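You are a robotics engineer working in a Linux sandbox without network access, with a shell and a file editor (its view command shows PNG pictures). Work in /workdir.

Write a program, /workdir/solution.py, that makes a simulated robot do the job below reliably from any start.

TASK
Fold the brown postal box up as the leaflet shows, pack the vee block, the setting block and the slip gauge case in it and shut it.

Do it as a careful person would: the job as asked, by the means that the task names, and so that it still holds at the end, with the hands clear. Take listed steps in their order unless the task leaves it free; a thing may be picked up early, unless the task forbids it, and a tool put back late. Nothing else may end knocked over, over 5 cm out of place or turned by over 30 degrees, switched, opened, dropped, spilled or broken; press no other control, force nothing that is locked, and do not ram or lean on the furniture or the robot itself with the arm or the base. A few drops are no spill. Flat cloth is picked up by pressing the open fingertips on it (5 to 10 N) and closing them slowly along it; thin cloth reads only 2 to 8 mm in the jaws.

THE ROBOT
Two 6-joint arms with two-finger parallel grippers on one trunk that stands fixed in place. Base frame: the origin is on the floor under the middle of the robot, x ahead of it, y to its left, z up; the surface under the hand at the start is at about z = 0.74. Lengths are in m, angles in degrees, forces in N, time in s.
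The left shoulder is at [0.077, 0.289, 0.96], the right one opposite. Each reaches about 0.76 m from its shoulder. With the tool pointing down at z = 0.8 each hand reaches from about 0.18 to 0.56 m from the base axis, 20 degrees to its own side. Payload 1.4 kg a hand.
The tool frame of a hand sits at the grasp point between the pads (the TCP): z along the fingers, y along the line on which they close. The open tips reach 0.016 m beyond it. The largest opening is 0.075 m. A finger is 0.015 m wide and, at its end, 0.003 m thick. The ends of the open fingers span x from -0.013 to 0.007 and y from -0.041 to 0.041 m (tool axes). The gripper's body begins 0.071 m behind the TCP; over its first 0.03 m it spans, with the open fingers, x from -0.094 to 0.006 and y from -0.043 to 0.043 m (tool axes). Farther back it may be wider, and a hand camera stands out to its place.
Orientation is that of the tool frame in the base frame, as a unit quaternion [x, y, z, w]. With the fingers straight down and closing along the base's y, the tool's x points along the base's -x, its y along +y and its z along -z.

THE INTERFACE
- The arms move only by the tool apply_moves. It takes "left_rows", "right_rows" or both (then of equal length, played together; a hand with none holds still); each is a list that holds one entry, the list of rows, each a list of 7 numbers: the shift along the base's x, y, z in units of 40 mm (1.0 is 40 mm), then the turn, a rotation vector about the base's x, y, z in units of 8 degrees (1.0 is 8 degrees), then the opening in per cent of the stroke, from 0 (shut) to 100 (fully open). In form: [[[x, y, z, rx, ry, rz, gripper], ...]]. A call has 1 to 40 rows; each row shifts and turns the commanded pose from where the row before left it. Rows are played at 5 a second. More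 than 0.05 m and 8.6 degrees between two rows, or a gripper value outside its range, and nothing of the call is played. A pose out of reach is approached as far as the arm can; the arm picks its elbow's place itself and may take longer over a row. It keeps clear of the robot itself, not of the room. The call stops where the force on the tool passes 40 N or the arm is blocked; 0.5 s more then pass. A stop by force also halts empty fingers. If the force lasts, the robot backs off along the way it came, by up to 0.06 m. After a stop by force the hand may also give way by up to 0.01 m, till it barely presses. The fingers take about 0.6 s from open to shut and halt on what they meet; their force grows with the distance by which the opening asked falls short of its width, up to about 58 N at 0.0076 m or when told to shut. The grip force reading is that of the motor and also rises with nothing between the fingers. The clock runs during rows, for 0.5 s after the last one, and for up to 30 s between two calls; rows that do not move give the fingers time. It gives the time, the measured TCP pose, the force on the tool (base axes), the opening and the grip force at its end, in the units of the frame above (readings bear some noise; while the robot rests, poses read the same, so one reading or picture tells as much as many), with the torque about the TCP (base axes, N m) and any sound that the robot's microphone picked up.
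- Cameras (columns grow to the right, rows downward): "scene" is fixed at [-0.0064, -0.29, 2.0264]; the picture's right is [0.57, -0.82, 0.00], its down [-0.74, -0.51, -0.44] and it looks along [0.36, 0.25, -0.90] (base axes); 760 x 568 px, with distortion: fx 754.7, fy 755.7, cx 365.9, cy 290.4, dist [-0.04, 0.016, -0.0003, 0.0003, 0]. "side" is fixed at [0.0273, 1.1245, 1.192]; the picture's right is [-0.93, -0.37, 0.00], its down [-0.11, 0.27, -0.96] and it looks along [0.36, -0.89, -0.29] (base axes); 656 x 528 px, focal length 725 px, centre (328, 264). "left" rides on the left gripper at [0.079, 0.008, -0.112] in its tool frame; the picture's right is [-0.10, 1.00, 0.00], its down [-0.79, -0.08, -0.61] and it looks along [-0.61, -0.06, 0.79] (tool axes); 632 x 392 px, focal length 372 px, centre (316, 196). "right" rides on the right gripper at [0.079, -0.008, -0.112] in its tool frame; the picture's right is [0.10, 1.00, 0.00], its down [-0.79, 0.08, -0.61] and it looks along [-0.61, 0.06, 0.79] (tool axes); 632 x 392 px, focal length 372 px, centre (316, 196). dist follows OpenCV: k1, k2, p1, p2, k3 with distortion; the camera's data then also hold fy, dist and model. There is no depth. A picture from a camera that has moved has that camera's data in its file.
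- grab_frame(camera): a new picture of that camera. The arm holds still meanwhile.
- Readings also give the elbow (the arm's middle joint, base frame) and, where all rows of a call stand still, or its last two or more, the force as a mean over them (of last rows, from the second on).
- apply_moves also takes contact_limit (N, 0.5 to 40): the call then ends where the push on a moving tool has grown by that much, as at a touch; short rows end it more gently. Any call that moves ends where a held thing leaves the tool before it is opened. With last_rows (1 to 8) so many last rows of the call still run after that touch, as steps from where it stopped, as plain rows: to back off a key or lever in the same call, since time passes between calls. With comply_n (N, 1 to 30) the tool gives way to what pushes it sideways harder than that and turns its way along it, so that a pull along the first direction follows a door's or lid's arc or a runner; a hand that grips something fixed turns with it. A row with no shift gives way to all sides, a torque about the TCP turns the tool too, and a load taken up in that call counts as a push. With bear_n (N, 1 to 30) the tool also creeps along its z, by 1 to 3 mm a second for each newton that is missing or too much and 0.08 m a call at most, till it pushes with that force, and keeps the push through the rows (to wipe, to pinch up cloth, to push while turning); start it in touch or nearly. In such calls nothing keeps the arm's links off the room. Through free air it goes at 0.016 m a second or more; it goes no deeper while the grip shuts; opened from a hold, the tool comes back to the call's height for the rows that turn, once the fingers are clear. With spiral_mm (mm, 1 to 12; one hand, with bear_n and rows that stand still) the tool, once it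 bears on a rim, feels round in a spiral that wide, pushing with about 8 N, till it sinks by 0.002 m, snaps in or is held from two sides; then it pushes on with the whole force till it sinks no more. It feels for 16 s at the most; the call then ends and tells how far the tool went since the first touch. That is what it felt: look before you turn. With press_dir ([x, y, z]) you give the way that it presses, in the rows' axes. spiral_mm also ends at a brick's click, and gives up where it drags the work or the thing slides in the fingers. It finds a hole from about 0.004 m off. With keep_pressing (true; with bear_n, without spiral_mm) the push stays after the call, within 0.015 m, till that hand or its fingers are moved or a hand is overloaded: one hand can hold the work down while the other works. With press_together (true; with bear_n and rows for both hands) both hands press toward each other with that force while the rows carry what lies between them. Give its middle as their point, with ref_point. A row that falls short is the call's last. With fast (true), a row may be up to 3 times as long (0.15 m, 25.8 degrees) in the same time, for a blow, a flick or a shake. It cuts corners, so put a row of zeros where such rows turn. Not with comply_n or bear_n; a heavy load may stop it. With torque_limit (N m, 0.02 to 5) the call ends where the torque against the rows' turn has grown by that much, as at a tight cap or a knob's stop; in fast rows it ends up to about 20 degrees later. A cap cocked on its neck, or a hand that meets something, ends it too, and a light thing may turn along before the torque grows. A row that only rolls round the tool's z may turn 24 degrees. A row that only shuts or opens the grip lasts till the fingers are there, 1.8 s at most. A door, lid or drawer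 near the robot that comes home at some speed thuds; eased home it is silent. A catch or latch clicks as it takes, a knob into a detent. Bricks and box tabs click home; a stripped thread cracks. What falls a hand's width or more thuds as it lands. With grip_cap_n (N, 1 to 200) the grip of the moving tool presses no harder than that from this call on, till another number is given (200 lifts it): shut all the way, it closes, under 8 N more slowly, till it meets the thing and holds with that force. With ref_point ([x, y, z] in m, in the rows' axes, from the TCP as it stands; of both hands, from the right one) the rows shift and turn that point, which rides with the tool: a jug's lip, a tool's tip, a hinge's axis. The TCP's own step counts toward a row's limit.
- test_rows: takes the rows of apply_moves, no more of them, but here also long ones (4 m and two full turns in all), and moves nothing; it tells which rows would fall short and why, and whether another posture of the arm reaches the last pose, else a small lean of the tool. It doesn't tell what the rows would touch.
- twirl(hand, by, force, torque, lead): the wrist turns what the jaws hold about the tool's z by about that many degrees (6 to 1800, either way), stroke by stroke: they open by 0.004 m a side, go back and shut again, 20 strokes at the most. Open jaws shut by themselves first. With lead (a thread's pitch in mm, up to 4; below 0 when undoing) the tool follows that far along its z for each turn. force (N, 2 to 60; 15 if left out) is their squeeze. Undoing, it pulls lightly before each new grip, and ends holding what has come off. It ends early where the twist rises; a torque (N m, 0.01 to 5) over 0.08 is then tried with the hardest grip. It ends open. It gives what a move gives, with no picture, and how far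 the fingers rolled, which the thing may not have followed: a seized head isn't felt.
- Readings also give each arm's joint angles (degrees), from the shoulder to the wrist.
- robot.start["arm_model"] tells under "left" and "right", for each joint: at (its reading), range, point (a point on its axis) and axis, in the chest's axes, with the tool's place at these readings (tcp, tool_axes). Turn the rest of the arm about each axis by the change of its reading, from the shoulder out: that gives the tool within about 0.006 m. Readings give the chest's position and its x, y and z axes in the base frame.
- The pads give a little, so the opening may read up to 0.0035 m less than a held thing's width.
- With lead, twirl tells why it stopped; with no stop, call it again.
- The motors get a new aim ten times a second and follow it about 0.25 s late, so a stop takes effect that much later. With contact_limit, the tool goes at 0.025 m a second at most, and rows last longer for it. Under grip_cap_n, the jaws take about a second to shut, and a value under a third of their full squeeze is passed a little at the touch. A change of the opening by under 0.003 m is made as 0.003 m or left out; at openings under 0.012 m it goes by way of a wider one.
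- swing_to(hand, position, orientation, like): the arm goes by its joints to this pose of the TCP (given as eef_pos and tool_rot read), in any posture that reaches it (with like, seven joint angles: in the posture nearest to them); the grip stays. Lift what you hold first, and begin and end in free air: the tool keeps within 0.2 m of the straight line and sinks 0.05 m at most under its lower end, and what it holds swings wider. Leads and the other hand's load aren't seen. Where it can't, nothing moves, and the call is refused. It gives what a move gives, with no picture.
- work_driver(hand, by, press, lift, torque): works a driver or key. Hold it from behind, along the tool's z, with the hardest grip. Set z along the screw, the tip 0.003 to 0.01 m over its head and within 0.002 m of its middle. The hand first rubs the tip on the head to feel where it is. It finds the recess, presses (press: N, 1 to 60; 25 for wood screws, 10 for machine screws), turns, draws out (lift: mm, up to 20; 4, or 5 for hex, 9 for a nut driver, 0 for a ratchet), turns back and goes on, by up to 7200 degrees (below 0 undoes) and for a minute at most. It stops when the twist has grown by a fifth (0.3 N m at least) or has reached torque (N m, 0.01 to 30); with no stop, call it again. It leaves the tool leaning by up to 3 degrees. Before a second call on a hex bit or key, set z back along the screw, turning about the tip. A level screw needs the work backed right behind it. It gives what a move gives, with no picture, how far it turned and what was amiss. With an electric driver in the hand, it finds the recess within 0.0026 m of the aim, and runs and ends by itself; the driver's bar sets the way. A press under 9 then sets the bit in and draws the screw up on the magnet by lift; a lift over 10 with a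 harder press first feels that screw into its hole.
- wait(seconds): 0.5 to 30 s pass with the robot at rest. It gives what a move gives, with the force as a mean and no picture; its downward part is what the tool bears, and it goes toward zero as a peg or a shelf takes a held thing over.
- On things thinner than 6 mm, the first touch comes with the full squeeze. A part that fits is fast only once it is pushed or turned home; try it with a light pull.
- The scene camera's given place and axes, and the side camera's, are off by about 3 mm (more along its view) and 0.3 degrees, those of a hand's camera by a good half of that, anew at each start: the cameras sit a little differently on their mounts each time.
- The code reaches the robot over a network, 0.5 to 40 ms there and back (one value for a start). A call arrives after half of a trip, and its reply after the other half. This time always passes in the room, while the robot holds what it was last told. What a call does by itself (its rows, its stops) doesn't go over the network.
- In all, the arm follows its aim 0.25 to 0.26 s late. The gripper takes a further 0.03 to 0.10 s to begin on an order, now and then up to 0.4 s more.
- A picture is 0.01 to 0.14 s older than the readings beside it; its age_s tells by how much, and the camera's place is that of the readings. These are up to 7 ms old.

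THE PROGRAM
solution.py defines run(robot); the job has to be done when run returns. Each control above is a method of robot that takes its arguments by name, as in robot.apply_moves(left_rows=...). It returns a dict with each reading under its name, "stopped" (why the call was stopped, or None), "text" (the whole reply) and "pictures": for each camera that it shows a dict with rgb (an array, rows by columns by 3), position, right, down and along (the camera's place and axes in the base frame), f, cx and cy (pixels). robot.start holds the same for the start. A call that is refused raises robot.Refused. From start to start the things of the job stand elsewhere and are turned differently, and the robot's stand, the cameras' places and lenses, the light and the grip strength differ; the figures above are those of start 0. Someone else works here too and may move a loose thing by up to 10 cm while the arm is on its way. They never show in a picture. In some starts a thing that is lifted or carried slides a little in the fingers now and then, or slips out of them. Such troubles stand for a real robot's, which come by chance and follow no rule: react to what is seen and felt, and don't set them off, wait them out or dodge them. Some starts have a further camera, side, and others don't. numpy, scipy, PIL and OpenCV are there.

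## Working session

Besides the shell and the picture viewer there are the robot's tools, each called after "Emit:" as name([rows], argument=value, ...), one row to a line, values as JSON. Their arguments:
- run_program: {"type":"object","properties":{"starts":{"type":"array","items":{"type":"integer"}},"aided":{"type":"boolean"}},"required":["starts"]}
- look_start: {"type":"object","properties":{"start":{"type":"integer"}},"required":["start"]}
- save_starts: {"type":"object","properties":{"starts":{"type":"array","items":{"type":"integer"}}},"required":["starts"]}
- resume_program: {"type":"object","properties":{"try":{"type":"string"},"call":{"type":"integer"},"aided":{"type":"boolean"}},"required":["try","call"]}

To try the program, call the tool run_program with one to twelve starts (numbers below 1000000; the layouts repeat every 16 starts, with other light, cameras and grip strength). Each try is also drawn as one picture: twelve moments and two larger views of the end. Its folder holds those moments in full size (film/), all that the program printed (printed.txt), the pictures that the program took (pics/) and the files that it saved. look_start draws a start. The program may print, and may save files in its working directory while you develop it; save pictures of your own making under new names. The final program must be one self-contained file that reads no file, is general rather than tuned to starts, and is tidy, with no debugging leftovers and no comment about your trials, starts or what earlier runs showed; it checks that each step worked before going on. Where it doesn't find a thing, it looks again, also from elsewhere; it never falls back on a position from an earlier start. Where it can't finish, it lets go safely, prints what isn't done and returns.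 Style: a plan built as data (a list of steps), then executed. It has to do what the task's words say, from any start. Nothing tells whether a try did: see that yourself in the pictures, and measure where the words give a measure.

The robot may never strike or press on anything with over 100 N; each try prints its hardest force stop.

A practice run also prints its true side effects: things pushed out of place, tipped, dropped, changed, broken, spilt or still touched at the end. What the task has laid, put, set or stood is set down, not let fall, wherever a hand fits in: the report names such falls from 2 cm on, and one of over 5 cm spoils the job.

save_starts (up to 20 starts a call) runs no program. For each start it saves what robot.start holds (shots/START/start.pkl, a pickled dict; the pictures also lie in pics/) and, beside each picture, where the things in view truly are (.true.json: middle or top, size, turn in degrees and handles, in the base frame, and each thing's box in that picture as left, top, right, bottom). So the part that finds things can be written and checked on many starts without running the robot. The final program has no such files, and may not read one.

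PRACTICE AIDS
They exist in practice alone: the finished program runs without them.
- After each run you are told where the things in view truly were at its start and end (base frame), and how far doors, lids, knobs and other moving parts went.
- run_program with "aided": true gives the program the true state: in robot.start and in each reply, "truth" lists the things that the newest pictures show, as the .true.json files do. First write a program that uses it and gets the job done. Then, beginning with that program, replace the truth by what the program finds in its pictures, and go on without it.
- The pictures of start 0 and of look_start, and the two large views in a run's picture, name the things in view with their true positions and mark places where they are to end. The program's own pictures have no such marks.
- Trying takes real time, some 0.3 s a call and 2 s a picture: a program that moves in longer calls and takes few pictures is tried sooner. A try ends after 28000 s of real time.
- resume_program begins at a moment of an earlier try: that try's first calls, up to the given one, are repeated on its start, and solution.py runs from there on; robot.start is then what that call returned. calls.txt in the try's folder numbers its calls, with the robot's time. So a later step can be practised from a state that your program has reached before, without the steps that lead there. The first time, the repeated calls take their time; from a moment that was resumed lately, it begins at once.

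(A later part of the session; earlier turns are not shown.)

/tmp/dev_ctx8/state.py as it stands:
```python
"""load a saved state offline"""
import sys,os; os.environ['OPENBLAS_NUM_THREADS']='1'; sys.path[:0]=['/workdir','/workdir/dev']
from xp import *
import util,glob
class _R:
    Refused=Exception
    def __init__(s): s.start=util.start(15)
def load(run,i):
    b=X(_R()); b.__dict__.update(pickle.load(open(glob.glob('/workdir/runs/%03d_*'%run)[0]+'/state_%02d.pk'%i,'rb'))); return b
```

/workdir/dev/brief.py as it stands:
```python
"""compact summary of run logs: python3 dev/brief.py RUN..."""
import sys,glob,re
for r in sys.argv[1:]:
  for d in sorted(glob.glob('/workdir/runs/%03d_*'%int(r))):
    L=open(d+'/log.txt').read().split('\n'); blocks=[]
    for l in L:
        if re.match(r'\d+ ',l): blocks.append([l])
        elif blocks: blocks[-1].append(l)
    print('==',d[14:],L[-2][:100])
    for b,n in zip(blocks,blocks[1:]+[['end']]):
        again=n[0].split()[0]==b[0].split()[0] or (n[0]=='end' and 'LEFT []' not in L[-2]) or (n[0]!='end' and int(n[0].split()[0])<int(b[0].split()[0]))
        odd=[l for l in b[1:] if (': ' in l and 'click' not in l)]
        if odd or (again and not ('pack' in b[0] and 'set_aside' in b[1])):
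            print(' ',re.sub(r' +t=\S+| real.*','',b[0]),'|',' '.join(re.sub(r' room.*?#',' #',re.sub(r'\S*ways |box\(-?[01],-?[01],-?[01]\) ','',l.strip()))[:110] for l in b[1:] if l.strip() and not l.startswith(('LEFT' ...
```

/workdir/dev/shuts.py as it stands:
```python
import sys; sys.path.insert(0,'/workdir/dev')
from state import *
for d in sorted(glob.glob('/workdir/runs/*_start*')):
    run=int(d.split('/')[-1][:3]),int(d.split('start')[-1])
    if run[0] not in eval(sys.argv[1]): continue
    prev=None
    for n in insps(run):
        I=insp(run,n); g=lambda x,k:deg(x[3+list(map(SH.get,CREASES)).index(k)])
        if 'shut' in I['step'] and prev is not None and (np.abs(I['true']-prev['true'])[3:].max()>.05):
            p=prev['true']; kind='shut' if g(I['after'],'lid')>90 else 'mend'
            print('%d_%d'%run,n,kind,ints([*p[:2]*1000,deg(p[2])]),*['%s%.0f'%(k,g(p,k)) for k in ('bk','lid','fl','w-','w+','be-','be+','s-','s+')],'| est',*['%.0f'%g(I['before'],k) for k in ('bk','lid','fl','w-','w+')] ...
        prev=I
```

Emit:
run_program(starts=[48,49,51,52,54,57,62,63], aided=true)

```text
start 48: the program ran to its end; ended at 1263 s after 526 calls; force stops 0; side effects: none; picture: runs/163_start48/film.png
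truly, at the start (base frame, m): brown postal box middle [0.37, 0.101, 0.741], turned 39.0 degrees; vee block middle [0.513, -0.14, 0.752], turned -109.0 degrees; brown postal box inside top [0.369, 0.102, 0.743], turned 39.0 degrees; setting block middle [0.63, -0.214, 0.75], turned -19.0 degrees; slip gauge case middle [0.442, -0.224, 0.751], turned 87.0 degrees; brown postal box left front ear middle [0.349, -0.034, 0.741], turned to 0.0 degrees (shut 90.0, open 0.0); brown postal box left side middle [0.292, 0.038, 0.741], turned to 0.0 degrees (shut 90.0, open 0.0); brown postal box left back ear middle [0.236, 0.108, 0.741], turned to 0.0 degrees (shut 90.0, open 0.0); brown postal box back wall middle [0.314, 0.171, 0.741], turned to -0.0 degrees (shut 90.0, open 0.0); brown postal box inner wall middle [0.455, -0.005, 0.741], turned to 0.0 degrees (shut 90.0, open 0.0); brown postal box wall top middle [0.441, 0.012, 0.741], turned to 0.0 degrees (shut 90.0, open 0.0); brown postal box front wall middle [0.427, 0.03, 0.741], turned to -0.0 degrees (shut 90.0, open 0.0); brown postal box left lid wing middle [0.188, 0.183, 0.741], turned to 0.0 degrees (shut 90.0, open 0.0); brown postal box lid middle [0.26, 0.238, 0.741], turned to 0.0 degrees (shut 90.0, open 0.0); brown postal box right side middle [0.449, 0.163, 0.741], turned to 0.0 degrees (shut 90.0, open 0.0); brown postal box right back ear middle [0.393, 0.233, 0.741], turned to 0.0 degrees (shut 90.0, open 0.0)
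truly, at the end (base frame, m): brown postal box middle [0.397, 0.07, 0.741], turned -14.0 degrees; vee block middle [0.426, 0.041, 0.755], turned -102.0 degrees; brown postal box inside top [0.397, 0.072, 0.743], turned -14.0 degrees; setting block middle [0.355, 0.052, 0.753], turned -13.0 degrees; slip gauge case middle [0.404, 0.114, 0.754], turned -13.0 degrees; brown postal box left back ear middle [0.356, 0.151, 0.759], turned to 89.4 degrees (shut 90.0, open 0.0); brown postal box back wall middle [0.414, 0.141, 0.761], turned to 86.9 degrees (shut 90.0, open 0.0); brown postal box left lid wing middle [0.324, 0.094, 0.762], turned to 93.1 degrees (shut 90.0, open 0.0); brown postal box left side middle [0.318, 0.09, 0.761], turned to 91.8 degrees (shut 90.0, open 0.0); brown postal box right back ear middle [0.471, 0.122, 0.759], turned to 89.4 degrees (shut 90.0, open 0.0); brown postal box lid middle [0.398, 0.077, 0.776], turned to 95.9 degrees (shut 90.0, open 0.0); brown postal box wall top middle [0.38, 0.004, 0.779], turned to 90.3 degrees (shut 90.0, open 0.0); brown postal box front wall middle [0.379, 0.001, 0.761], turned to 89.2 degrees (shut 90.0, open 0.0); brown postal box left front ear middle [0.324, 0.018, 0.76], turned to 89.5 degrees (shut 90.0, open 0.0); brown postal box inner wall middle [0.381, 0.008, 0.761], turned to 88.7 degrees (shut 90.0, open 0.0); brown postal box right front ear middle [0.436, -0.01, 0.76], turned to 89.5 degrees (shut 90.0, open 0.0)
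truly, parts that move: brown postal box left front ear turns from 90 (shut) to 0 (open) degrees: 0 at the start, -36.8 to 90 on the way, 89.5 at the end; brown postal box left side turns from 90 (shut) to 0 (open) degrees: 0 at the start, -0.7 to 151 on the way, 91.8 at the end; brown postal box left back ear turns from 90 (shut) to 0 (open) degrees: 0 at the start, -37.4 to 89.4 on the way, 89.4 at the end; brown postal box back wall turns from 90 (shut) to 0 (open) degrees: -0 at the start, -0.3 to 90.7 on the way, 86.9 at the end; brown postal box inner wall turns from 90 (shut) to 0 (open) degrees: 0 at the start, 0 to 113.2 on the way, 88.7 at the end; brown postal box wall top turns from 90 (shut) to 0 (open) degrees: 0 at the start, 0 to 98 on the way, 90.3 at the end; brown postal box front wall turns from 90 (shut) to 0 (open) degrees: -0 at the start, -0 to 90.7 on the way, 89.2 at the end; brown postal box left lid wing turns from 90 (shut) to 0 (open) degrees: 0 at the start, -0.1 to 140.3 on the way, 93.1 at the end
left: []

start 49: the program ran to its end; ended at 1200 s after 501 calls; force stops 0; side effects: none; picture: runs/163_start49/film.png
truly, at the start (base frame, m): brown postal box middle [0.343, 0.082, 0.741], turned 138.0 degrees; vee block middle [0.474, 0.008, 0.752], turned 50.0 degrees; brown postal box inside top [0.342, 0.08, 0.743], turned 138.0 degrees; setting block middle [0.447, -0.17, 0.75], turned 129.0 degrees; slip gauge case middle [0.571, -0.044, 0.751], turned 41.0 degrees; brown postal box right side middle [0.268, 0.149, 0.741], turned to 0.0 degrees (shut 90.0, open 0.0); brown postal box right front ear middle [0.329, 0.217, 0.741], turned to 0.0 degrees (shut 90.0, open 0.0); brown postal box right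 back ear middle [0.208, 0.082, 0.741], turned to 0.0 degrees (shut 90.0, open 0.0); brown postal box front wall middle [0.403, 0.149, 0.741], turned to -0.0 degrees (shut 90.0, open 0.0); brown postal box back wall middle [0.282, 0.014, 0.741], turned to -0.0 degrees (shut 90.0, open 0.0); brown postal box left lid wing middle [0.291, -0.112, 0.741], turned to 0.0 degrees (shut 90.0, open 0.0); brown postal box wall top middle [0.418, 0.166, 0.741], turned to 0.0 degrees (shut 90.0, open 0.0); brown postal box left back ear middle [0.358, -0.052, 0.741], turned to 0.0 degrees (shut 90.0, open 0.0); brown postal box inner wall middle [0.433, 0.182, 0.741], turned to 0.0 degrees (shut 90.0, open 0.0); brown postal box left side middle [0.418, 0.014, 0.741], turned to 0.0 degrees (shut 90.0, open 0.0); brown postal box left front ear middle [0.479, 0.083, 0.741], turned to 0.0 degrees (shut 90.0, open 0.0)
truly, at the end (base frame, m): brown postal box middle [0.397, 0.071, 0.741], turned -13.0 degrees; vee block middle [0.426, 0.037, 0.755], turned 77.0 degrees; brown postal box inside top [0.397, 0.073, 0.743], turned -13.0 degrees; setting block middle [0.364, 0.05, 0.753], turned 167.0 degrees; slip gauge case middle [0.405, 0.107, 0.754], turned -12.0 degrees; brown postal box left back ear middle [0.355, 0.151, 0.759], turned to 89.4 degrees (shut 90.0, open 0.0); box leaflet middle [0.606, 0.417, 0.873], turned -43.0 degrees; brown postal box back wall middle [0.413, 0.142, 0.761], turned to 86.8 degrees (shut 90.0, open 0.0); brown postal box left lid wing middle [0.324, 0.093, 0.763], turned to 94.5 degrees (shut 90.0, open 0.0); brown postal box left side middle [0.318, 0.089, 0.761], turned to 92.0 degrees (shut 90.0, open 0.0); brown postal box wall top middle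 [0.381, 0.004, 0.779], turned to 89.9 degrees (shut 90.0, open 0.0); brown postal box right back ear middle [0.47, 0.124, 0.76], turned to 89.2 degrees (shut 90.0, open 0.0); brown postal box lid middle [0.398, 0.078, 0.777], turned to 94.9 degrees (shut 90.0, open 0.0); brown postal box front wall middle [0.38, 0.001, 0.761], turned to 89.2 degrees (shut 90.0, open 0.0); brown postal box left front ear middle [0.325, 0.017, 0.759], turned to 89.5 degrees (shut 90.0, open 0.0); brown postal box inner wall middle [0.382, 0.008, 0.761], turned to 89.0 degrees (shut 90.0, open 0.0)
truly, parts that move: brown postal box right side turns from 90 (shut) to 0 (open) degrees: 0 at the start, 0 to 150.4 on the way, 89.9 at the end; brown postal box right front ear turns from 90 (shut) to 0 (open) degrees: 0 at the start, -34.9 to 90 on the way, 89.5 at the end; brown postal box right back ear turns from 90 (shut) to 0 (open) degrees: 0 at the start, -36.2 to 89.2 on the way, 89.2 at the end; brown postal box front wall turns from 90 (shut) to 0 (open) degrees: -0 at the start, -0 to 90.7 on the way, 89.2 at the end; brown postal box back wall turns from 90 (shut) to 0 (open) degrees: -0 at the start, -0.2 to 90.7 on the way, 86.8 at the end; brown postal box left lid wing turns from 90 (shut) to 0 (open) degrees: 0 at the start, -0.1 to 142.8 on the way, 94.5 at the end; brown postal box wall top turns from 90 (shut) to 0 (open) degrees: 0 at the start, 0 to 98.1 on the way, 89.9 at the end; brown postal box left back ear turns from 90 (shut) to 0 (open) degrees: 0 at the start, -64.9 to 89.4 on the way, 89.4 at the end
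left: []

start 51: the program ran to its end; ended at 1221 s after 517 calls; force stops 0; side effects: none; picture: runs/163_start51/film.png
truly, at the start (base frame, m): brown postal box middle [0.397, 0.093, 0.741], turned -73.0 degrees; vee block middle [0.354, -0.113, 0.752], turned 177.0 degrees; brown postal box inside top [0.398, 0.093, 0.743], turned -73.0 degrees; setting block middle [0.438, -0.135, 0.75], turned -26.0 degrees; slip gauge case middle [0.566, -0.158, 0.751], turned -71.0 degrees; brown postal box left side middle [0.368, 0.189, 0.741], turned to 0.0 degrees (shut 90.0, open 0.0); brown postal box left front ear middle [0.28, 0.162, 0.741], turned to -0.0 degrees (shut 90.0, open 0.0); brown postal box front wall middle [0.31, 0.066, 0.741], turned to -0.0 degrees (shut 90.0, open 0.0); brown postal box right front ear middle [0.338, -0.03, 0.741], turned to 0.0 degrees (shut 90.0, open 0.0); brown postal box left back ear middle [0.454, 0.215, 0.741], turned to 0.0 degrees (shut 90.0, open 0.0); brown postal box wall top middle [0.288, 0.06, 0.741], turned to -0.0 degrees (shut 90.0, open 0.0); brown postal box back wall middle [0.484, 0.119, 0.741], turned to -0.0 degrees (shut 90.0, open 0.0); brown postal box inner wall middle [0.267, 0.054, 0.741], turned to -0.0 degrees (shut 90.0, open 0.0); brown postal box right side middle [0.426, -0.004, 0.741], turned to 0.0 degrees (shut 90.0, open 0.0); brown postal box left lid wing middle [0.542, 0.231, 0.741], turned to 0.0 degrees (shut 90.0, open 0.0); brown postal box right back ear middle [0.512, 0.022, 0.741], turned to 0.0 degrees (shut 90.0, open 0.0)
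truly, at the end (base frame, m): brown postal box middle [0.44, 0.07, 0.741], turned -13.0 degrees; vee block middle [0.465, 0.043, 0.755], turned -102.0 degrees; brown postal box inside top [0.44, 0.071, 0.743], turned -13.0 degrees; setting block middle [0.406, 0.048, 0.753], turned -13.0 degrees; slip gauge case middle [0.445, 0.103, 0.754], turned -13.0 degrees; brown postal box left back ear middle [0.398, 0.15, 0.759], turned to 89.4 degrees (shut 90.0, open 0.0); brown postal box back wall middle [0.456, 0.141, 0.761], turned to 86.7 degrees (shut 90.0, open 0.0); brown postal box left lid wing middle [0.367, 0.091, 0.764], turned to 94.1 degrees (shut 90.0, open 0.0); brown postal box left side middle [0.361, 0.088, 0.761], turned to 92.0 degrees (shut 90.0, open 0.0); brown postal box wall top middle [0.424, 0.003, 0.779], turned to 92.6 degrees (shut 90.0, open 0.0); brown postal box left front ear middle [0.368, 0.016, 0.759], turned to 89.5 degrees (shut 90.0, open 0.0); brown postal box lid middle [0.441, 0.077, 0.779], turned to 94.0 degrees (shut 90.0, open 0.0); brown postal box front wall middle [0.423, 0.0, 0.761], turned to 89.2 degrees (shut 90.0, open 0.0); brown postal box right back ear middle [0.513, 0.123, 0.76], turned to 89.2 degrees (shut 90.0, open 0.0); brown postal box inner wall middle [0.425, 0.007, 0.76], turned to 86.3 degrees (shut 90.0, open 0.0); brown postal box lid flap middle [0.426, 0.011, 0.763], turned to 85.2 degrees (shut 90.0, open 0.0)
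truly, parts that move: brown postal box left side turns from 90 (shut) to 0 (open) degrees: 0 at the start, 0 to 148 on the way, 92 at the end; brown postal box left front ear turns from 90 (shut) to 0 (open) degrees: -0 at the start, -39.7 to 90 on the way, 89.5 at the end; brown postal box front wall turns from 90 (shut) to 0 (open) degrees: -0 at the start, -0 to 90.7 on the way, 89.2 at the end; brown postal box right front ear turns from 90 (shut) to 0 (open) degrees: 0 at the start, -37 to 90 on the way, 89.5 at the end; brown postal box left back ear turns from 90 (shut) to 0 (open) degrees: 0 at the start, -35.9 to 90.1 on the way, 89.4 at the end; brown postal box wall top turns from 90 (shut) to 0 (open) degrees: -0 at the start, -0 to 97.8 on the way, 92.6 at the end; brown postal box back wall turns from 90 (shut) to 0 (open) degrees: -0 at the start, -0.1 to 90.7 on the way, 86.7 at the end; brown postal box inner wall turns from 90 (shut) to 0 (open) degrees: -0 at the start, -0 to 113 on the way, 86.3 at the end
left: []

start 52: the program ran to its end; ended at 1190 s after 500 calls; force stops 1, the hardest at 40 N; side effects: none; picture: runs/163_start52/film.png
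truly, at the start (base frame, m): brown postal box middle [0.377, 0.148, 0.741], turned -55.0 degrees; vee block middle [0.652, -0.135, 0.752], turned -51.0 degrees; brown postal box inside top [0.378, 0.149, 0.743], turned -55.0 degrees; setting block middle [0.594, -0.062, 0.75], turned -152.0 degrees; slip gauge case middle [0.717, -0.023, 0.751], turned 67.0 degrees; brown postal box left side middle [0.319, 0.23, 0.741], turned to 0.0 degrees (shut 90.0, open 0.0); brown postal box front wall middle [0.303, 0.096, 0.741], turned to -0.0 degrees (shut 90.0, open 0.0); brown postal box back wall middle [0.451, 0.2, 0.741], turned to -0.0 degrees (shut 90.0, open 0.0); brown postal box wall top middle [0.284, 0.083, 0.741], turned to 0.0 degrees (shut 90.0, open 0.0); brown postal box left front ear middle [0.244, 0.177, 0.741], turned to 0.0 degrees (shut 90.0, open 0.0); brown postal box left back ear middle [0.393, 0.282, 0.741], turned to 0.0 degrees (shut 90.0, open 0.0); brown postal box right side middle [0.435, 0.066, 0.741], turned to 0.0 degrees (shut 90.0, open 0.0); brown postal box inner wall middle [0.266, 0.07, 0.741], turned to 0.0 degrees (shut 90.0, open 0.0); brown postal box right front ear middle [0.36, 0.013, 0.741], turned to 0.0 degrees (shut 90.0, open 0.0); brown postal box right back ear middle [0.508, 0.118, 0.741], turned to 0.0 degrees (shut 90.0, open 0.0); brown postal box lid middle [0.521, 0.25, 0.741], turned to 0.0 degrees (shut 90.0, open 0.0)
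truly, at the end (base frame, m): brown postal box middle [0.399, 0.15, 0.741], turned -11.0 degrees; vee block middle [0.433, 0.123, 0.755], turned -100.0 degrees; brown postal box inside top [0.4, 0.152, 0.743], turned -11.0 degrees; setting block middle [0.364, 0.129, 0.753], turned 169.0 degrees; slip gauge case middle [0.405, 0.188, 0.754], turned -11.0 degrees; brown postal box left back ear middle [0.354, 0.229, 0.759], turned to 89.4 degrees (shut 90.0, open 0.0); brown postal box back wall middle [0.413, 0.221, 0.761], turned to 86.7 degrees (shut 90.0, open 0.0); brown postal box left lid wing middle [0.325, 0.169, 0.765], turned to 92.7 degrees (shut 90.0, open 0.0); brown postal box left side middle [0.32, 0.165, 0.761], turned to 92.0 degrees (shut 90.0, open 0.0); brown postal box lid middle [0.401, 0.157, 0.779], turned to 93.7 degrees (shut 90.0, open 0.0); brown postal box right back ear middle [0.471, 0.206, 0.76], turned to 89.3 degrees (shut 90.0, open 0.0); brown postal box right lid wing middle [0.475, 0.14, 0.765], turned to 94.8 degrees (shut 90.0, open 0.0); brown postal box left front ear middle [0.33, 0.094, 0.759], turned to 89.5 degrees (shut 90.0, open 0.0); brown postal box wall top middle [0.386, 0.083, 0.779], turned to 90.3 degrees (shut 90.0, open 0.0); brown postal box lid flap middle [0.388, 0.091, 0.764], turned to 85.5 degrees (shut 90.0, open 0.0); brown postal box right side middle [0.479, 0.135, 0.761], turned to 91.0 degrees (shut 90.0, open 0.0)
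truly, parts that move: brown postal box left side turns from 90 (shut) to 0 (open) degrees: 0 at the start, 0 to 149.3 on the way, 92 at the end; brown postal box front wall turns from 90 (shut) to 0 (open) degrees: -0 at the start, -0.1 to 90.7 on the way, 89.2 at the end; brown postal box back wall turns from 90 (shut) to 0 (open) degrees: -0 at the start, -0.2 to 90.7 on the way, 86.7 at the end; brown postal box wall top turns from 90 (shut) to 0 (open) degrees: 0 at the start, 0 to 97.9 on the way, 90.3 at the end; brown postal box left front ear turns from 90 (shut) to 0 (open) degrees: 0 at the start, -39.1 to 90 on the way, 89.5 at the end; brown postal box left back ear turns from 90 (shut) to 0 (open) degrees: 0 at the start, -41.1 to 89.4 on the way, 89.4 at the end; brown postal box right side turns from 90 (shut) to 0 (open) degrees: 0 at the start, 0 to 152.2 on the way, 91 at the end; brown postal box inner wall turns from 90 (shut) to 0 (open) degrees: 0 at the start, 0 to 110.4 on the way, 88.7 at the end
left: []

start 54: the program ran to its end; ended at 1197 s after 513 calls; force stops 0; side effects: none; picture: runs/163_start54/film.png
truly, at the start (base frame, m): brown postal box middle [0.359, 0.158, 0.741], turned -47.0 degrees; vee block middle [0.534, 0.017, 0.752], turned -32.0 degrees; brown postal box inside top [0.36, 0.159, 0.743], turned -47.0 degrees; setting block middle [0.544, -0.196, 0.75], turned 86.0 degrees; slip gauge case middle [0.636, 0.139, 0.751], turned 136.0 degrees; brown postal box right front ear middle [0.36, 0.022, 0.741], turned to 0.0 degrees (shut 90.0, open 0.0); brown postal box front wall middle [0.292, 0.096, 0.741], turned to -0.0 degrees (shut 90.0, open 0.0); brown postal box left side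 middle [0.29, 0.232, 0.741], turned to 0.0 degrees (shut 90.0, open 0.0); brown postal box left front ear middle [0.223, 0.169, 0.741], turned to 0.0 degrees (shut 90.0, open 0.0); brown postal box wall top middle [0.276, 0.081, 0.741], turned to 0.0 degrees (shut 90.0, open 0.0); brown postal box inner wall middle [0.26, 0.066, 0.741], turned to 0.0 degrees (shut 90.0, open 0.0); brown postal box back wall middle [0.425, 0.22, 0.741], turned to -0.0 degrees (shut 90.0, open 0.0); brown postal box left back ear middle [0.356, 0.293, 0.741], turned to 0.0 degrees (shut 90.0, open 0.0); brown postal box right side middle [0.427, 0.084, 0.741], turned to 0.0 degrees (shut 90.0, open 0.0); brown postal box right back ear middle [0.493, 0.146, 0.741], turned to 0.0 degrees (shut 90.0, open 0.0); brown postal box lid middle [0.488, 0.278, 0.741], turned to 0.0 degrees (shut 90.0, open 0.0)
truly, at the end (base frame, m): brown postal box middle [0.399, 0.088, 0.741], turned -14.0 degrees; vee block middle [0.431, 0.052, 0.755], turned -103.0 degrees; brown postal box inside top [0.4, 0.089, 0.743], turned -14.0 degrees; setting block middle [0.365, 0.068, 0.753], turned -13.0 degrees; slip gauge case middle [0.395, 0.13, 0.754], turned 167.0 degrees; brown postal box left back ear middle [0.358, 0.168, 0.759], turned to 89.4 degrees (shut 90.0, open 0.0); box leaflet middle [0.582, 0.497, 0.873], turned -49.0 degrees; brown postal box back wall middle [0.416, 0.158, 0.761], turned to 86.8 degrees (shut 90.0, open 0.0); brown postal box left lid wing middle [0.326, 0.11, 0.763], turned to 92.8 degrees (shut 90.0, open 0.0); brown postal box left side middle [0.321, 0.107, 0.761], turned to 92.0 degrees (shut 90.0, open 0.0); brown postal box lid middle [0.401, 0.095, 0.778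], turned to 94.7 degrees (shut 90.0, open 0.0); brown postal box right back ear middle [0.474, 0.14, 0.76], turned to 89.2 degrees (shut 90.0, open 0.0); brown postal box wall top middle [0.383, 0.021, 0.779], turned to 92.3 degrees (shut 90.0, open 0.0); brown postal box front wall middle [0.383, 0.018, 0.761], turned to 89.2 degrees (shut 90.0, open 0.0); brown postal box left front ear middle [0.328, 0.035, 0.759], turned to 89.5 degrees (shut 90.0, open 0.0); brown postal box inner wall middle [0.384, 0.025, 0.76], turned to 86.6 degrees (shut 90.0, open 0.0)
truly, parts that move: brown postal box right front ear turns from 90 (shut) to 0 (open) degrees: 0 at the start, -38.3 to 91.7 on the way, 89.5 at the end; brown postal box front wall turns from 90 (shut) to 0 (open) degrees: -0 at the start, -0.1 to 90.7 on the way, 89.2 at the end; brown postal box left side turns from 90 (shut) to 0 (open) degrees: 0 at the start, 0 to 149.7 on the way, 92 at the end; brown postal box left front ear turns from 90 (shut) to 0 (open) degrees: 0 at the start, -35.7 to 93 on the way, 89.5 at the end; brown postal box wall top turns from 90 (shut) to 0 (open) degrees: 0 at the start, 0 to 98 on the way, 92.3 at the end; brown postal box inner wall turns from 90 (shut) to 0 (open) degrees: 0 at the start, 0 to 110.8 on the way, 86.6 at the end; brown postal box back wall turns from 90 (shut) to 0 (open) degrees: -0 at the start, -0.1 to 90.7 on the way, 86.8 at the end; brown postal box left back ear turns from 90 (shut) to 0 (open) degrees: 0 at the start, -32.6 to 89.4 on the way, 89.4 at the end
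left: []

start 57: the program ran to its end; ended at 1158 s after 495 calls; force stops 0; side effects: none; picture: runs/163_start57/film.png
truly, at the start (base frame, m): brown postal box middle [0.35, 0.055, 0.741], turned -30.0 degrees; vee block middle [0.491, -0.073, 0.752], turned 108.0 degrees; brown postal box inside top [0.351, 0.057, 0.743], turned -30.0 degrees; setting block middle [0.622, -0.153, 0.75], turned 74.0 degrees; slip gauge case middle [0.582, -0.021, 0.751], turned 125.0 degrees; brown postal box right front ear middle [0.39, -0.074, 0.741], turned to 0.0 degrees (shut 90.0, open 0.0); brown postal box inner wall middle [0.282, -0.061, 0.741], turned to -0.0 degrees (shut 90.0, open 0.0); brown postal box wall top middle [0.293, -0.042, 0.741], turned to -0.0 degrees (shut 90.0, open 0.0); brown postal box front wall middle [0.304, -0.023, 0.741], turned to -0.0 degrees (shut 90.0, open 0.0); brown postal box left side middle [0.263, 0.106, 0.741], turned to 0.0 degrees (shut 90.0, open 0.0); brown postal box left front ear middle [0.217, 0.027, 0.741], turned to -0.0 degrees (shut 90.0, open 0.0); brown postal box right side middle [0.437, 0.005, 0.741], turned to 0.0 degrees (shut 90.0, open 0.0); brown postal box left back ear middle [0.308, 0.184, 0.741], turned to 0.0 degrees (shut 90.0, open 0.0); brown postal box back wall middle [0.395, 0.134, 0.741], turned to -0.0 degrees (shut 90.0, open 0.0); brown postal box left lid wing middle [0.361, 0.256, 0.741], turned to 0.0 degrees (shut 90.0, open 0.0); brown postal box right back ear middle [0.482, 0.083, 0.741], turned to 0.0 degrees (shut 90.0, open 0.0)
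truly, at the end (base frame, m): brown postal box middle [0.397, 0.13, 0.741], turned -11.0 degrees; vee block middle [0.431, 0.099, 0.755], turned 79.0 degrees; brown postal box inside top [0.397, 0.131, 0.743], turned -11.0 degrees; setting block middle [0.363, 0.11, 0.753], turned -11.0 degrees; slip gauge case middle [0.4, 0.171, 0.754], turned 168.0 degrees; brown postal box left back ear middle [0.352, 0.208, 0.759], turned to 89.4 degrees (shut 90.0, open 0.0); brown postal box back wall middle [0.41, 0.201, 0.761], turned to 87.3 degrees (shut 90.0, open 0.0); brown postal box left lid wing middle [0.323, 0.149, 0.762], turned to 92.1 degrees (shut 90.0, open 0.0); brown postal box left side middle [0.317, 0.145, 0.761], turned to 92.0 degrees (shut 90.0, open 0.0); brown postal box lid middle [0.398, 0.136, 0.776], turned to 95.5 degrees (shut 90.0, open 0.0); brown postal box right back ear middle [0.468, 0.186, 0.76], turned to 89.3 degrees (shut 90.0, open 0.0); brown postal box right lid wing middle [0.473, 0.12, 0.762], turned to 93.2 degrees (shut 90.0, open 0.0); brown postal box left front ear middle [0.328, 0.073, 0.759], turned to 89.5 degrees (shut 90.0, open 0.0); brown postal box right side middle [0.477, 0.114, 0.761], turned to 90.2 degrees (shut 90.0, open 0.0); brown postal box wall top middle [0.384, 0.062, 0.779], turned to 90.8 degrees (shut 90.0, open 0.0); brown postal box lid flap middle [0.385, 0.07, 0.758], turned to 83.9 degrees (shut 90.0, open 0.0)
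truly, parts that move: brown postal box right front ear turns from 90 (shut) to 0 (open) degrees: 0 at the start, -37.6 to 91.2 on the way, 89.5 at the end; brown postal box inner wall turns from 90 (shut) to 0 (open) degrees: -0 at the start, -0 to 111.8 on the way, 88.1 at the end; brown postal box wall top turns from 90 (shut) to 0 (open) degrees: -0 at the start, -0 to 97.9 on the way, 90.8 at the end; brown postal box front wall turns from 90 (shut) to 0 (open) degrees: -0 at the start, -0.1 to 90.7 on the way, 89.2 at the end; brown postal box left side turns from 90 (shut) to 0 (open) degrees: 0 at the start, -0.4 to 148.9 on the way, 92 at the end; brown postal box left front ear turns from 90 (shut) to 0 (open) degrees: -0 at the start, -39.2 to 95 on the way, 89.5 at the end; brown postal box right side turns from 90 (shut) to 0 (open) degrees: 0 at the start, 0 to 148.2 on the way, 90.2 at the end; brown postal box left back ear turns from 90 (shut) to 0 (open) degrees: 0 at the start, -39.1 to 89.4 on the way, 89.4 at the end
left: []

start 62: the program ran to its end; ended at 1269 s after 466 calls; force stops 0; side effects: none; picture: runs/163_start62/film.png
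truly, at the start (base frame, m): brown postal box middle [0.39, 0.076, 0.741], turned -26.0 degrees; vee block middle [0.65, -0.035, 0.752], turned -4.0 degrees; brown postal box inside top [0.391, 0.077, 0.743], turned -26.0 degrees; setting block middle [0.526, -0.017, 0.75], turned -84.0 degrees; slip gauge case middle [0.524, -0.2, 0.751], turned -46.0 degrees; brown postal box left front ear middle [0.259, 0.038, 0.741], turned to 0.0 degrees (shut 90.0, open 0.0); brown postal box left side middle [0.299, 0.12, 0.741], turned to 0.0 degrees (shut 90.0, open 0.0); brown postal box front wall middle [0.35, -0.006, 0.741], turned to -0.0 degrees (shut 90.0, open 0.0); brown postal box wall top middle [0.34, -0.026, 0.741], turned to 0.0 degrees (shut 90.0, open 0.0); brown postal box left back ear middle [0.339, 0.201, 0.741], turned to 0.0 degrees (shut 90.0, open 0.0); brown postal box inner wall middle [0.331, -0.046, 0.741], turned to 0.0 degrees (shut 90.0, open 0.0); brown postal box back wall middle [0.43, 0.157, 0.741], turned to -0.0 degrees (shut 90.0, open 0.0); brown postal box right front ear middle [0.44, -0.051, 0.741], turned to 0.0 degrees (shut 90.0, open 0.0); brown postal box right side middle [0.48, 0.032, 0.741], turned to 0.0 degrees (shut 90.0, open 0.0); brown postal box left lid wing middle [0.387, 0.277, 0.741], turned to 0.0 degrees (shut 90.0, open 0.0); brown postal box lid middle [0.467, 0.234, 0.741], turned to 0.0 degrees (shut 90.0, open 0.0)
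truly, at the end (base frame, m): brown postal box middle [0.417, 0.06, 0.742], turned 26.0 degrees; vee block middle [0.65, -0.035, 0.752], turned -4.0 degrees; brown postal box inside top [0.416, 0.062, 0.743], turned 26.0 degrees; setting block middle [0.601, -0.139, 0.75], turned -164.0 degrees; slip gauge case middle [0.524, -0.2, 0.751], turned -46.0 degrees; brown postal box lid flap middle [0.303, 0.291, 0.741], turned to 0.0 degrees (shut 90.0, open 0.0); brown postal box right lid wing middle [0.42, 0.261, 0.742], turned to 0.0 degrees (shut 90.0, open 0.0); brown postal box lid middle [0.339, 0.218, 0.741], turned to -0.0 degrees (shut 90.0, open 0.0); brown postal box left lid wing middle [0.256, 0.18, 0.742], turned to 0.0 degrees (shut 90.0, open 0.0); brown postal box back wall middle [0.377, 0.142, 0.742], turned to -0.0 degrees (shut 90.0, open 0.0); brown postal box right back ear middle [0.44, 0.15, 0.76], turned to 84.9 degrees (shut 90.0, open 0.0); brown postal box left front ear middle [0.396, -0.026, 0.76], turned to 89.5 degrees (shut 90.0, open 0.0); brown postal box left back ear middle [0.333, 0.098, 0.76], turned to 83.1 degrees (shut 90.0, open 0.0); brown postal box wall top middle [0.448, -0.001, 0.78], turned to 84.4 degrees (shut 90.0, open 0.0); brown postal box left side middle [0.345, 0.025, 0.761], turned to 91.9 degrees (shut 90.0, open 0.0); brown postal box front wall middle [0.449, -0.004, 0.761], turned to 89.2 degrees (shut 90.0, open 0.0)
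truly, parts that move: brown postal box left front ear turns from 90 (shut) to 0 (open) degrees: 0 at the start, -38.8 to 93.1 on the way, 89.5 at the end; brown postal box left side turns from 90 (shut) to 0 (open) degrees: 0 at the start, -0.7 to 146 on the way, 91.9 at the end; brown postal box front wall turns from 90 (shut) to 0 (open) degrees: -0 at the start, -0.1 to 90.9 on the way, 89.2 at the end; brown postal box wall top turns from 90 (shut) to 0 (open) degrees: 0 at the start, 0 to 98 on the way, 84.4 at the end; brown postal box left back ear turns from 90 (shut) to 0 (open) degrees: 0 at the start, -28.3 to 83.2 on the way, 83.1 at the end; brown postal box inner wall turns from 90 (shut) to 0 (open) degrees: 0 at the start, 0 to 112.3 on the way, 94.5 at the end; brown postal box back wall turns from 90 (shut) to 0 (open) degrees: -0 at the start, -0.2 to 8.9 on the way, -0 at the end; brown postal box right front ear turns from 90 (shut) to 0 (open) degrees: 0 at the start, -26.5 to 93.2 on the way, 89.5 at the end
left: ['roll the inner wall over']

start 63: the program ran to its end; ended at 1247 s after 514 calls; force stops 1, the hardest at 40 N; side effects: none; picture: runs/163_start63/film.png
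truly, at the start (base frame, m): brown postal box middle [0.428, 0.008, 0.741], turned -45.0 degrees; vee block middle [0.608, -0.138, 0.752], turned -61.0 degrees; brown postal box inside top [0.429, 0.009, 0.743], turned -45.0 degrees; setting block middle [0.703, -0.279, 0.75], turned 60.0 degrees; slip gauge case middle [0.664, -0.053, 0.751], turned 60.0 degrees; brown postal box left front ear middle [0.292, 0.015, 0.741], turned to 0.0 degrees (shut 90.0, open 0.0); brown postal box inner wall middle [0.332, -0.087, 0.741], turned to -0.0 degrees (shut 90.0, open 0.0); brown postal box left side middle [0.357, 0.08, 0.741], turned to 0.0 degrees (shut 90.0, open 0.0); brown postal box wall top middle [0.348, -0.071, 0.741], turned to -0.0 degrees (shut 90.0, open 0.0); brown postal box front wall middle [0.364, -0.056, 0.741], turned to -0.0 degrees (shut 90.0, open 0.0); brown postal box right front ear middle [0.434, -0.128, 0.741], turned to 0.0 degrees (shut 90.0, open 0.0); brown postal box left back ear middle [0.422, 0.143, 0.741], turned to 0.0 degrees (shut 90.0, open 0.0); brown postal box back wall middle [0.493, 0.072, 0.741], turned to -0.0 degrees (shut 90.0, open 0.0); brown postal box right side middle [0.499, -0.063, 0.741], turned to 0.0 degrees (shut 90.0, open 0.0); brown postal box left lid wing middle [0.491, 0.199, 0.741], turned to 0.0 degrees (shut 90.0, open 0.0); brown postal box lid middle [0.554, 0.132, 0.741], turned to -0.0 degrees (shut 90.0, open 0.0)
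truly, at the end (base frame, m): brown postal box middle [0.457, 0.069, 0.741], turned -13.0 degrees; vee block middle [0.488, 0.035, 0.755], turned -102.0 degrees; brown postal box inside top [0.458, 0.071, 0.743], turned -13.0 degrees; setting block middle [0.421, 0.051, 0.753], turned -11.0 degrees; slip gauge case middle [0.467, 0.103, 0.754], turned -13.0 degrees; brown postal box left back ear middle [0.415, 0.149, 0.759], turned to 89.4 degrees (shut 90.0, open 0.0); brown postal box back wall middle [0.474, 0.14, 0.761], turned to 86.8 degrees (shut 90.0, open 0.0); brown postal box left lid wing middle [0.384, 0.091, 0.764], turned to 94.1 degrees (shut 90.0, open 0.0); brown postal box left side middle [0.379, 0.087, 0.761], turned to 91.9 degrees (shut 90.0, open 0.0); brown postal box wall top middle [0.442, 0.002, 0.779], turned to 89.7 degrees (shut 90.0, open 0.0); brown postal box left front ear middle [0.386, 0.015, 0.76], turned to 89.5 degrees (shut 90.0, open 0.0); brown postal box front wall middle [0.441, -0.001, 0.761], turned to 89.2 degrees (shut 90.0, open 0.0); brown postal box lid middle [0.459, 0.076, 0.778], turned to 94.6 degrees (shut 90.0, open 0.0); brown postal box inner wall middle [0.443, 0.006, 0.761], turned to 89.2 degrees (shut 90.0, open 0.0); brown postal box lid flap middle [0.444, 0.01, 0.761], turned to 84.7 degrees (shut 90.0, open 0.0); brown postal box right back ear middle [0.531, 0.122, 0.76], turned to 89.2 degrees (shut 90.0, open 0.0)
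truly, parts that move: brown postal box left front ear turns from 90 (shut) to 0 (open) degrees: 0 at the start, -34.8 to 93 on the way, 89.5 at the end; brown postal box inner wall turns from 90 (shut) to 0 (open) degrees: -0 at the start, -0 to 111.5 on the way, 89.2 at the end; brown postal box left side turns from 90 (shut) to 0 (open) degrees: 0 at the start, 0 to 149 on the way, 91.9 at the end; brown postal box wall top turns from 90 (shut) to 0 (open) degrees: -0 at the start, -0 to 98.1 on the way, 89.7 at the end; brown postal box front wall turns from 90 (shut) to 0 (open) degrees: -0 at the start, -0 to 90.7 on the way, 89.2 at the end; brown postal box right front ear turns from 90 (shut) to 0 (open) degrees: 0 at the start, -51.5 to 91.7 on the way, 89.5 at the end; brown postal box left back ear turns from 90 (shut) to 0 (open) degrees: 0 at the start, -29.9 to 89.4 on the way, 89.4 at the end; brown postal box back wall turns from 90 (shut) to 0 (open) degrees: -0 at the start, -0.1 to 90.7 on the way, 86.8 at the end
left: []
```

```bash
cd /workdir && mkdir -p dev/old/run163 && cp dev/{core,model,vision,shape,finding,motion,moves,job,xp}.py dev/old/run163/; python3 dev/brief.py 163 | grep -v "click, click => " | cut -c1-300; python3 dev/shuts.py "(163,)"
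```

```text
== 163_start48 LEFT [] t=1262 real=2884
  1 lift the back ear- call=25 | left #36 (372,104,39) sight v15 corr (3,0,-1) => i16 peak 24
  10 turn the back ear+ in call=180 | left #7 (366,50,-16) => i71 be+=82 peak 17
  12 turn the front ear+ in call=225 | left #5 (405,111,23) => i88 s+=73 fe+=86 peak 18
  18 roll the inner wall over call=286 | right #0 (411,110,23) => i108 box(3,1,1) fr=89 tp=79 in=100 peak 23 | err tp+11 in-10
  31 pack the setting block call=460 | right setting block #53 (398,75,-14) sight v165 corr (1,-6,2) pack the setting block: the item is not in the fingers => i166 peak 11 | err w-+16
== 163_start49 LEFT [] t=1200 real=2809
  11 turn the front ear- in call=200 | move_box.by_grip left #14 (382,77,-23) => i78 box(3,-3,-1) peak 5 right #9 (364,69,23) => i82 box(4,4,-1) fe-=78 peak 17
  25 turn the wing- in call=342 | left #89 (380,73,23) sight v121 corr (3,3,-0) => i122 box(4,-3,2) w-=67 peak 19
  33 shut the lid call=486 | left #10 (402,73,-13) => i170 box(0,-2,-0) be+=89 bk=87 lid=95 fl=84 peak 8
== 163_start51 LEFT [] t=1220 real=2724
  18 roll the inner wall over call=245 | right #0 (425,110,24) => i94 box(2,0,1) fr=89 tp=79 in=100 peak 23 | err tp+11 in-10
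  30 pack the vee block call=393 | move_box.by_grip left #42 (481,65,15) sight v145 corr (-1,-3,-0) => i146 box(2,-1,1) peak 9 | err w-+15 left vee block #98 (442,69,-13) sight v150 corr (1,-3,0) => i151 peak 15 | err w-+14 lies at (28,-20,-1) v154
  32 pack the slip gauge case call=464 | shifts.by_grip right slip gauge case #83 (442,69,-13) sight v169 corr (-4,0,-0) (565,-159,108) -> (520,-159,17) => i171 peak 12 | err w-+15
== 163_start52 LEFT [] t=1190 real=2812
  22 bring the slip gauge case within reach call=266 | shifts.by_touch right slip gauge case #15 (414,107,25) sight v94 corr (0,-4,-1) (717,-22,65) -> (700,-5,62) => i96 peak 11
  22 bring the slip gauge case within reach call=279 | shifts.by_touch right slip gauge case #35 (414,107,25) sight v101 corr (1,-4,-1) STOP r rows 37  (207,-222,32) -> (174,-164,2) cmd (115,-141,-73) F0 (4,-1,1) F (-1,0,1) q (28,67,74,-13,95,93) bring the slip gauge case within reach: stopped in ro
  22 bring the slip gauge case within reach call=295 | shifts.by_touch right slip gauge case #55 (414,106,25) (684,15,59) -> (664,28,56) => i108 peak 10
  32 pack the slip gauge case call=449 | shifts.by_touch right slip gauge case #31 (413,129,24) sight v160 corr (3,-4,0) (624,85,56) -> (551,-6,56) => i162 peak 8 | err w-+19
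== 163_start54 LEFT [] t=1197 real=2793
  8 crease the side+ call=122 | left #13 (352,142,-47) => i49 box(-27,3,0) s+=84 be+=-10 peak 22
== 163_start57 LEFT [] t=1158 real=2865
  25 turn the wing- in call=327 | left #89 (400,108,16) => i122 box(6,-2,2) w-=67 peak 19
  31 pack the setting block call=413 | shifts.by_grip right setting block #37 (401,128,16) sight v148 corr (-3,-4,0) (621,-153,74) -> (504,-129,21) => i150 peak 11 | err w-+19
== 163_start62 LEFT ['roll the inner wall over'] t=1269 real=3645
  10 turn the back ear+ in call=179 | left #2 (402,52,-25) => i68 box(-2,2,2) be+=81 peak 20
  18 roll the inner wall over call=298 | right #6 (409,66,24) => i105 box(1,-2,0) tp=84 in=95 peak 26 | err fe++8 fr-15 tp+14 in-14
  18 roll the inner wall over call=324 | right #6 (411,65,24) roll the inner wall over: the inner wall did not come down => i109 box(2,2,0) peak 23 | err fe++7 fr-16 tp+17 in-16
  18 roll the inner wall over call=339 | right #6 (411,68,24) => i113 box(1,-2,0) peak 25 | err fe++8 fr-15 tp+16 in-14
  18 roll the inner wall over call=364 | right #6 (413,66,25) => i117 box(1,-2,0) peak 25 | err fr-13 tp+11 in+10
  18 roll the inner wall over call=389 | right #7 (414,64,25) => i121 peak 25 | err fe+-6 fr-15 tp+14 in-12
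  18 roll the inner wall over call=415 | right #7 (415,64,25) => i125 box(1,-3,1) peak 25 | err fe++5 fr-14 tp+13 in+8
  18 roll the inner wall over call=441 | right #7 (417,62,26) => i129 box(3,-1,1) peak 26 | err fe++7 fr-15 tp+13 in-12
== 163_start63 LEFT [] t=1247 real=2997
  12 turn the front ear+ in call=182 | left #5 (404,70,24) STOP l rows 54  (119,-90,55) -> (85,-35,18) cmd (115,-116,16) F0 (-8,8,0) F (-3,4,0) q (24,50,82,29,71,-41) g0 turn the front ear+ in: stopped in row 7 (right hand): limit at 40 N => i70 box(-4,2,-1) fe+=85 peak 17
  18 roll the inner wall over call=260 | right #6 (407,64,23) => i90 box(2,-1,0) tp=84 in=95 peak 25 | err tp+6
  31 pack the setting block call=416 | shifts.by_touch right setting block #65 (464,68,-13) sight v140 corr (0,-1,-4) (707,-281,61) -> (607,-236,52) => i142 peak 7
  32 pack the slip gauge case call=456 | shifts.by_grip right slip gauge case #43 (464,68,-13) (668,-54,61) -> (500,-126,22) => i156 peak 15
  33 shut the lid call=501 | left #4 (464,69,-13) => i166 box(0,-2,-0) be+=89 bk=87 lid=95 fl=85 peak 8
163_48 182 shut (397,70,-14) bk33 lid0 fl62 w-94 w+95 be-87 be+87 s-92 s+92 | est 33 0 59 110 98 => bk87 lid96 fl83 (0,0,-0)
163_49 170 shut (397,71,-13) bk33 lid0 fl59 w-95 w+93 be-87 be+84 s-92 s+90 | est 31 2 56 120 97 => bk87 lid95 fl84 (0,0,-0)
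163_51 181 shut (440,70,-13) bk33 lid1 fl62 w-95 w+93 be-87 be+84 s-92 s+90 | est 33 0 61 109 99 => bk87 lid94 fl85 (0,0,-0)
163_52 177 shut (399,150,-11) bk33 lid0 fl62 w-93 w+96 be-87 be+86 s-92 s+91 | est 34 -0 60 93 96 => bk87 lid94 fl86 (0,0,0)
163_54 177 shut (399,88,-14) bk34 lid2 fl62 w-93 w+94 be-87 be+84 s-92 s+90 | est 34 0 60 114 99 => bk87 lid95 fl85 (0,0,-0)
163_57 171 shut (397,130,-11) bk33 lid0 fl62 w-93 w+94 be-87 be+85 s-92 s+90 | est 34 -0 60 113 96 => bk87 lid96 fl84 (0,0,0)
163_63 166 shut (457,69,-13) bk36 lid1 fl59 w-95 w+95 be-87 be+84 s-92 s+89 | est 35 2 57 100 95 => bk87 lid95 fl85 (0,0,-0)
```

```bash
cd /workdir && awk '/^13 /,0' runs/163_start62/log.txt | cut -c1-220 | head -90
```

```text
13 bend the front up  t=552.4 call=236 real=722
  Fold.do.ways right room 23 merit 116 #12 (404,69,24)
    => i89 box(2,-1,-0) fr=20 peak 8
14 raise the front  t=573.0 call=244 real=753
  Fold.do.ways right room 16 merit 107 #46 (407,69,23)
    => i93 box(1,-1,0) s-=88 fr=45 peak 24
17 bend its top over  t=606.1 call=258 real=798
  Fold.do.ways right room 19 merit 110 #4 (408,68,23)
    => i97 box(0,0,0) fe-=87 fr=52 tp=54 in=26 peak 22
18 roll the inner wall over  t=646.5 call=273 real=849
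  Fold.do.ways right room 15 merit 105 #6 (408,68,23)
  TEXT heard: click, click
  TEXT stopped in row 7 (right hand): the held thing left the tool; the commanded pose is now the measured one
    => i101 box(0,-2,0) fe+=90 fr=89 tp=80 in=99 peak 25 | err fe--7 fe++8 fr-14 tp+18 in-17
18 roll the inner wall over  t=703.2 call=298 real=1588
  Fold.do.ways right room 15 merit 105 #6 (409,66,24)
  TEXT stopped in row 7 (right hand): the held thing left the tool; the commanded pose is now the measured one
  TEXT stopped in row 7 (right hand): the held thing left the tool; the commanded pose is now the measured one
    => i105 box(1,-2,0) tp=84 in=95 peak 26 | err fe++8 fr-15 tp+14 in-14
18 roll the inner wall over  t=787.1 call=324 real=2304
  Fold.do.ways right room 15 merit 101 #6 (411,65,24)
roll the inner wall over: the inner wall did not come down
    => i109 box(2,2,0) peak 23 | err fe++7 fr-16 tp+17 in-16
18 roll the inner wall over  t=851.5 call=339 real=2541
  Fold.do.ways right room 15 merit 102 #6 (411,68,24)
  TEXT stopped in row 7 (right hand): the held thing left the tool; the commanded pose is now the measured one
    => i113 box(1,-2,0) peak 25 | err fe++8 fr-15 tp+16 in-14
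18 roll the inner wall over  t=934.9 call=364 real=2776
  Fold.do.ways right room 16 merit 101 #6 (413,66,25)
  TEXT stopped in row 7 (right hand): the held thing left the tool; the commanded pose is now the measured one
    => i117 box(1,-2,0) peak 25 | err fr-13 tp+11 in+10
18 roll the inner wall over  t=1017.5 call=389 real=2994
  Fold.do.ways right room 16 merit 100 #7 (414,64,25)
  TEXT stopped in row 7 (right hand): the held thing left the tool; the commanded pose is now the measured one
  TEXT stopped in row 7 (right hand): the held thing left the tool; the commanded pose is now the measured one
    => i121 box(1,-1,0) peak 25 | err fe+-6 fr-15 tp+14 in-12
18 roll the inner wall over  t=1101.8 call=415 real=3211
  Fold.do.ways right room 16 merit 101 #7 (415,64,25)
  TEXT stopped in row 7 (right hand): the held thing left the tool; the commanded pose is now the measured one
  TEXT stopped in row 7 (right hand): the held thing left the tool; the commanded pose is now the measured one
    => i125 box(1,-3,1) peak 25 | err fe++5 fr-14 tp+13 in+8
18 roll the inner wall over  t=1185.3 call=441 real=3428
  Fold.do.ways right room 15 merit 103 #7 (417,62,26)
  TEXT stopped in row 7 (right hand): the held thing left the tool; the commanded pose is now the measured one
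    => i129 box(3,-1,1) peak 26 | err fe++7 fr-15 tp+13 in-12
LEFT ['roll the inner wall over'] t=1269 real=3645
```

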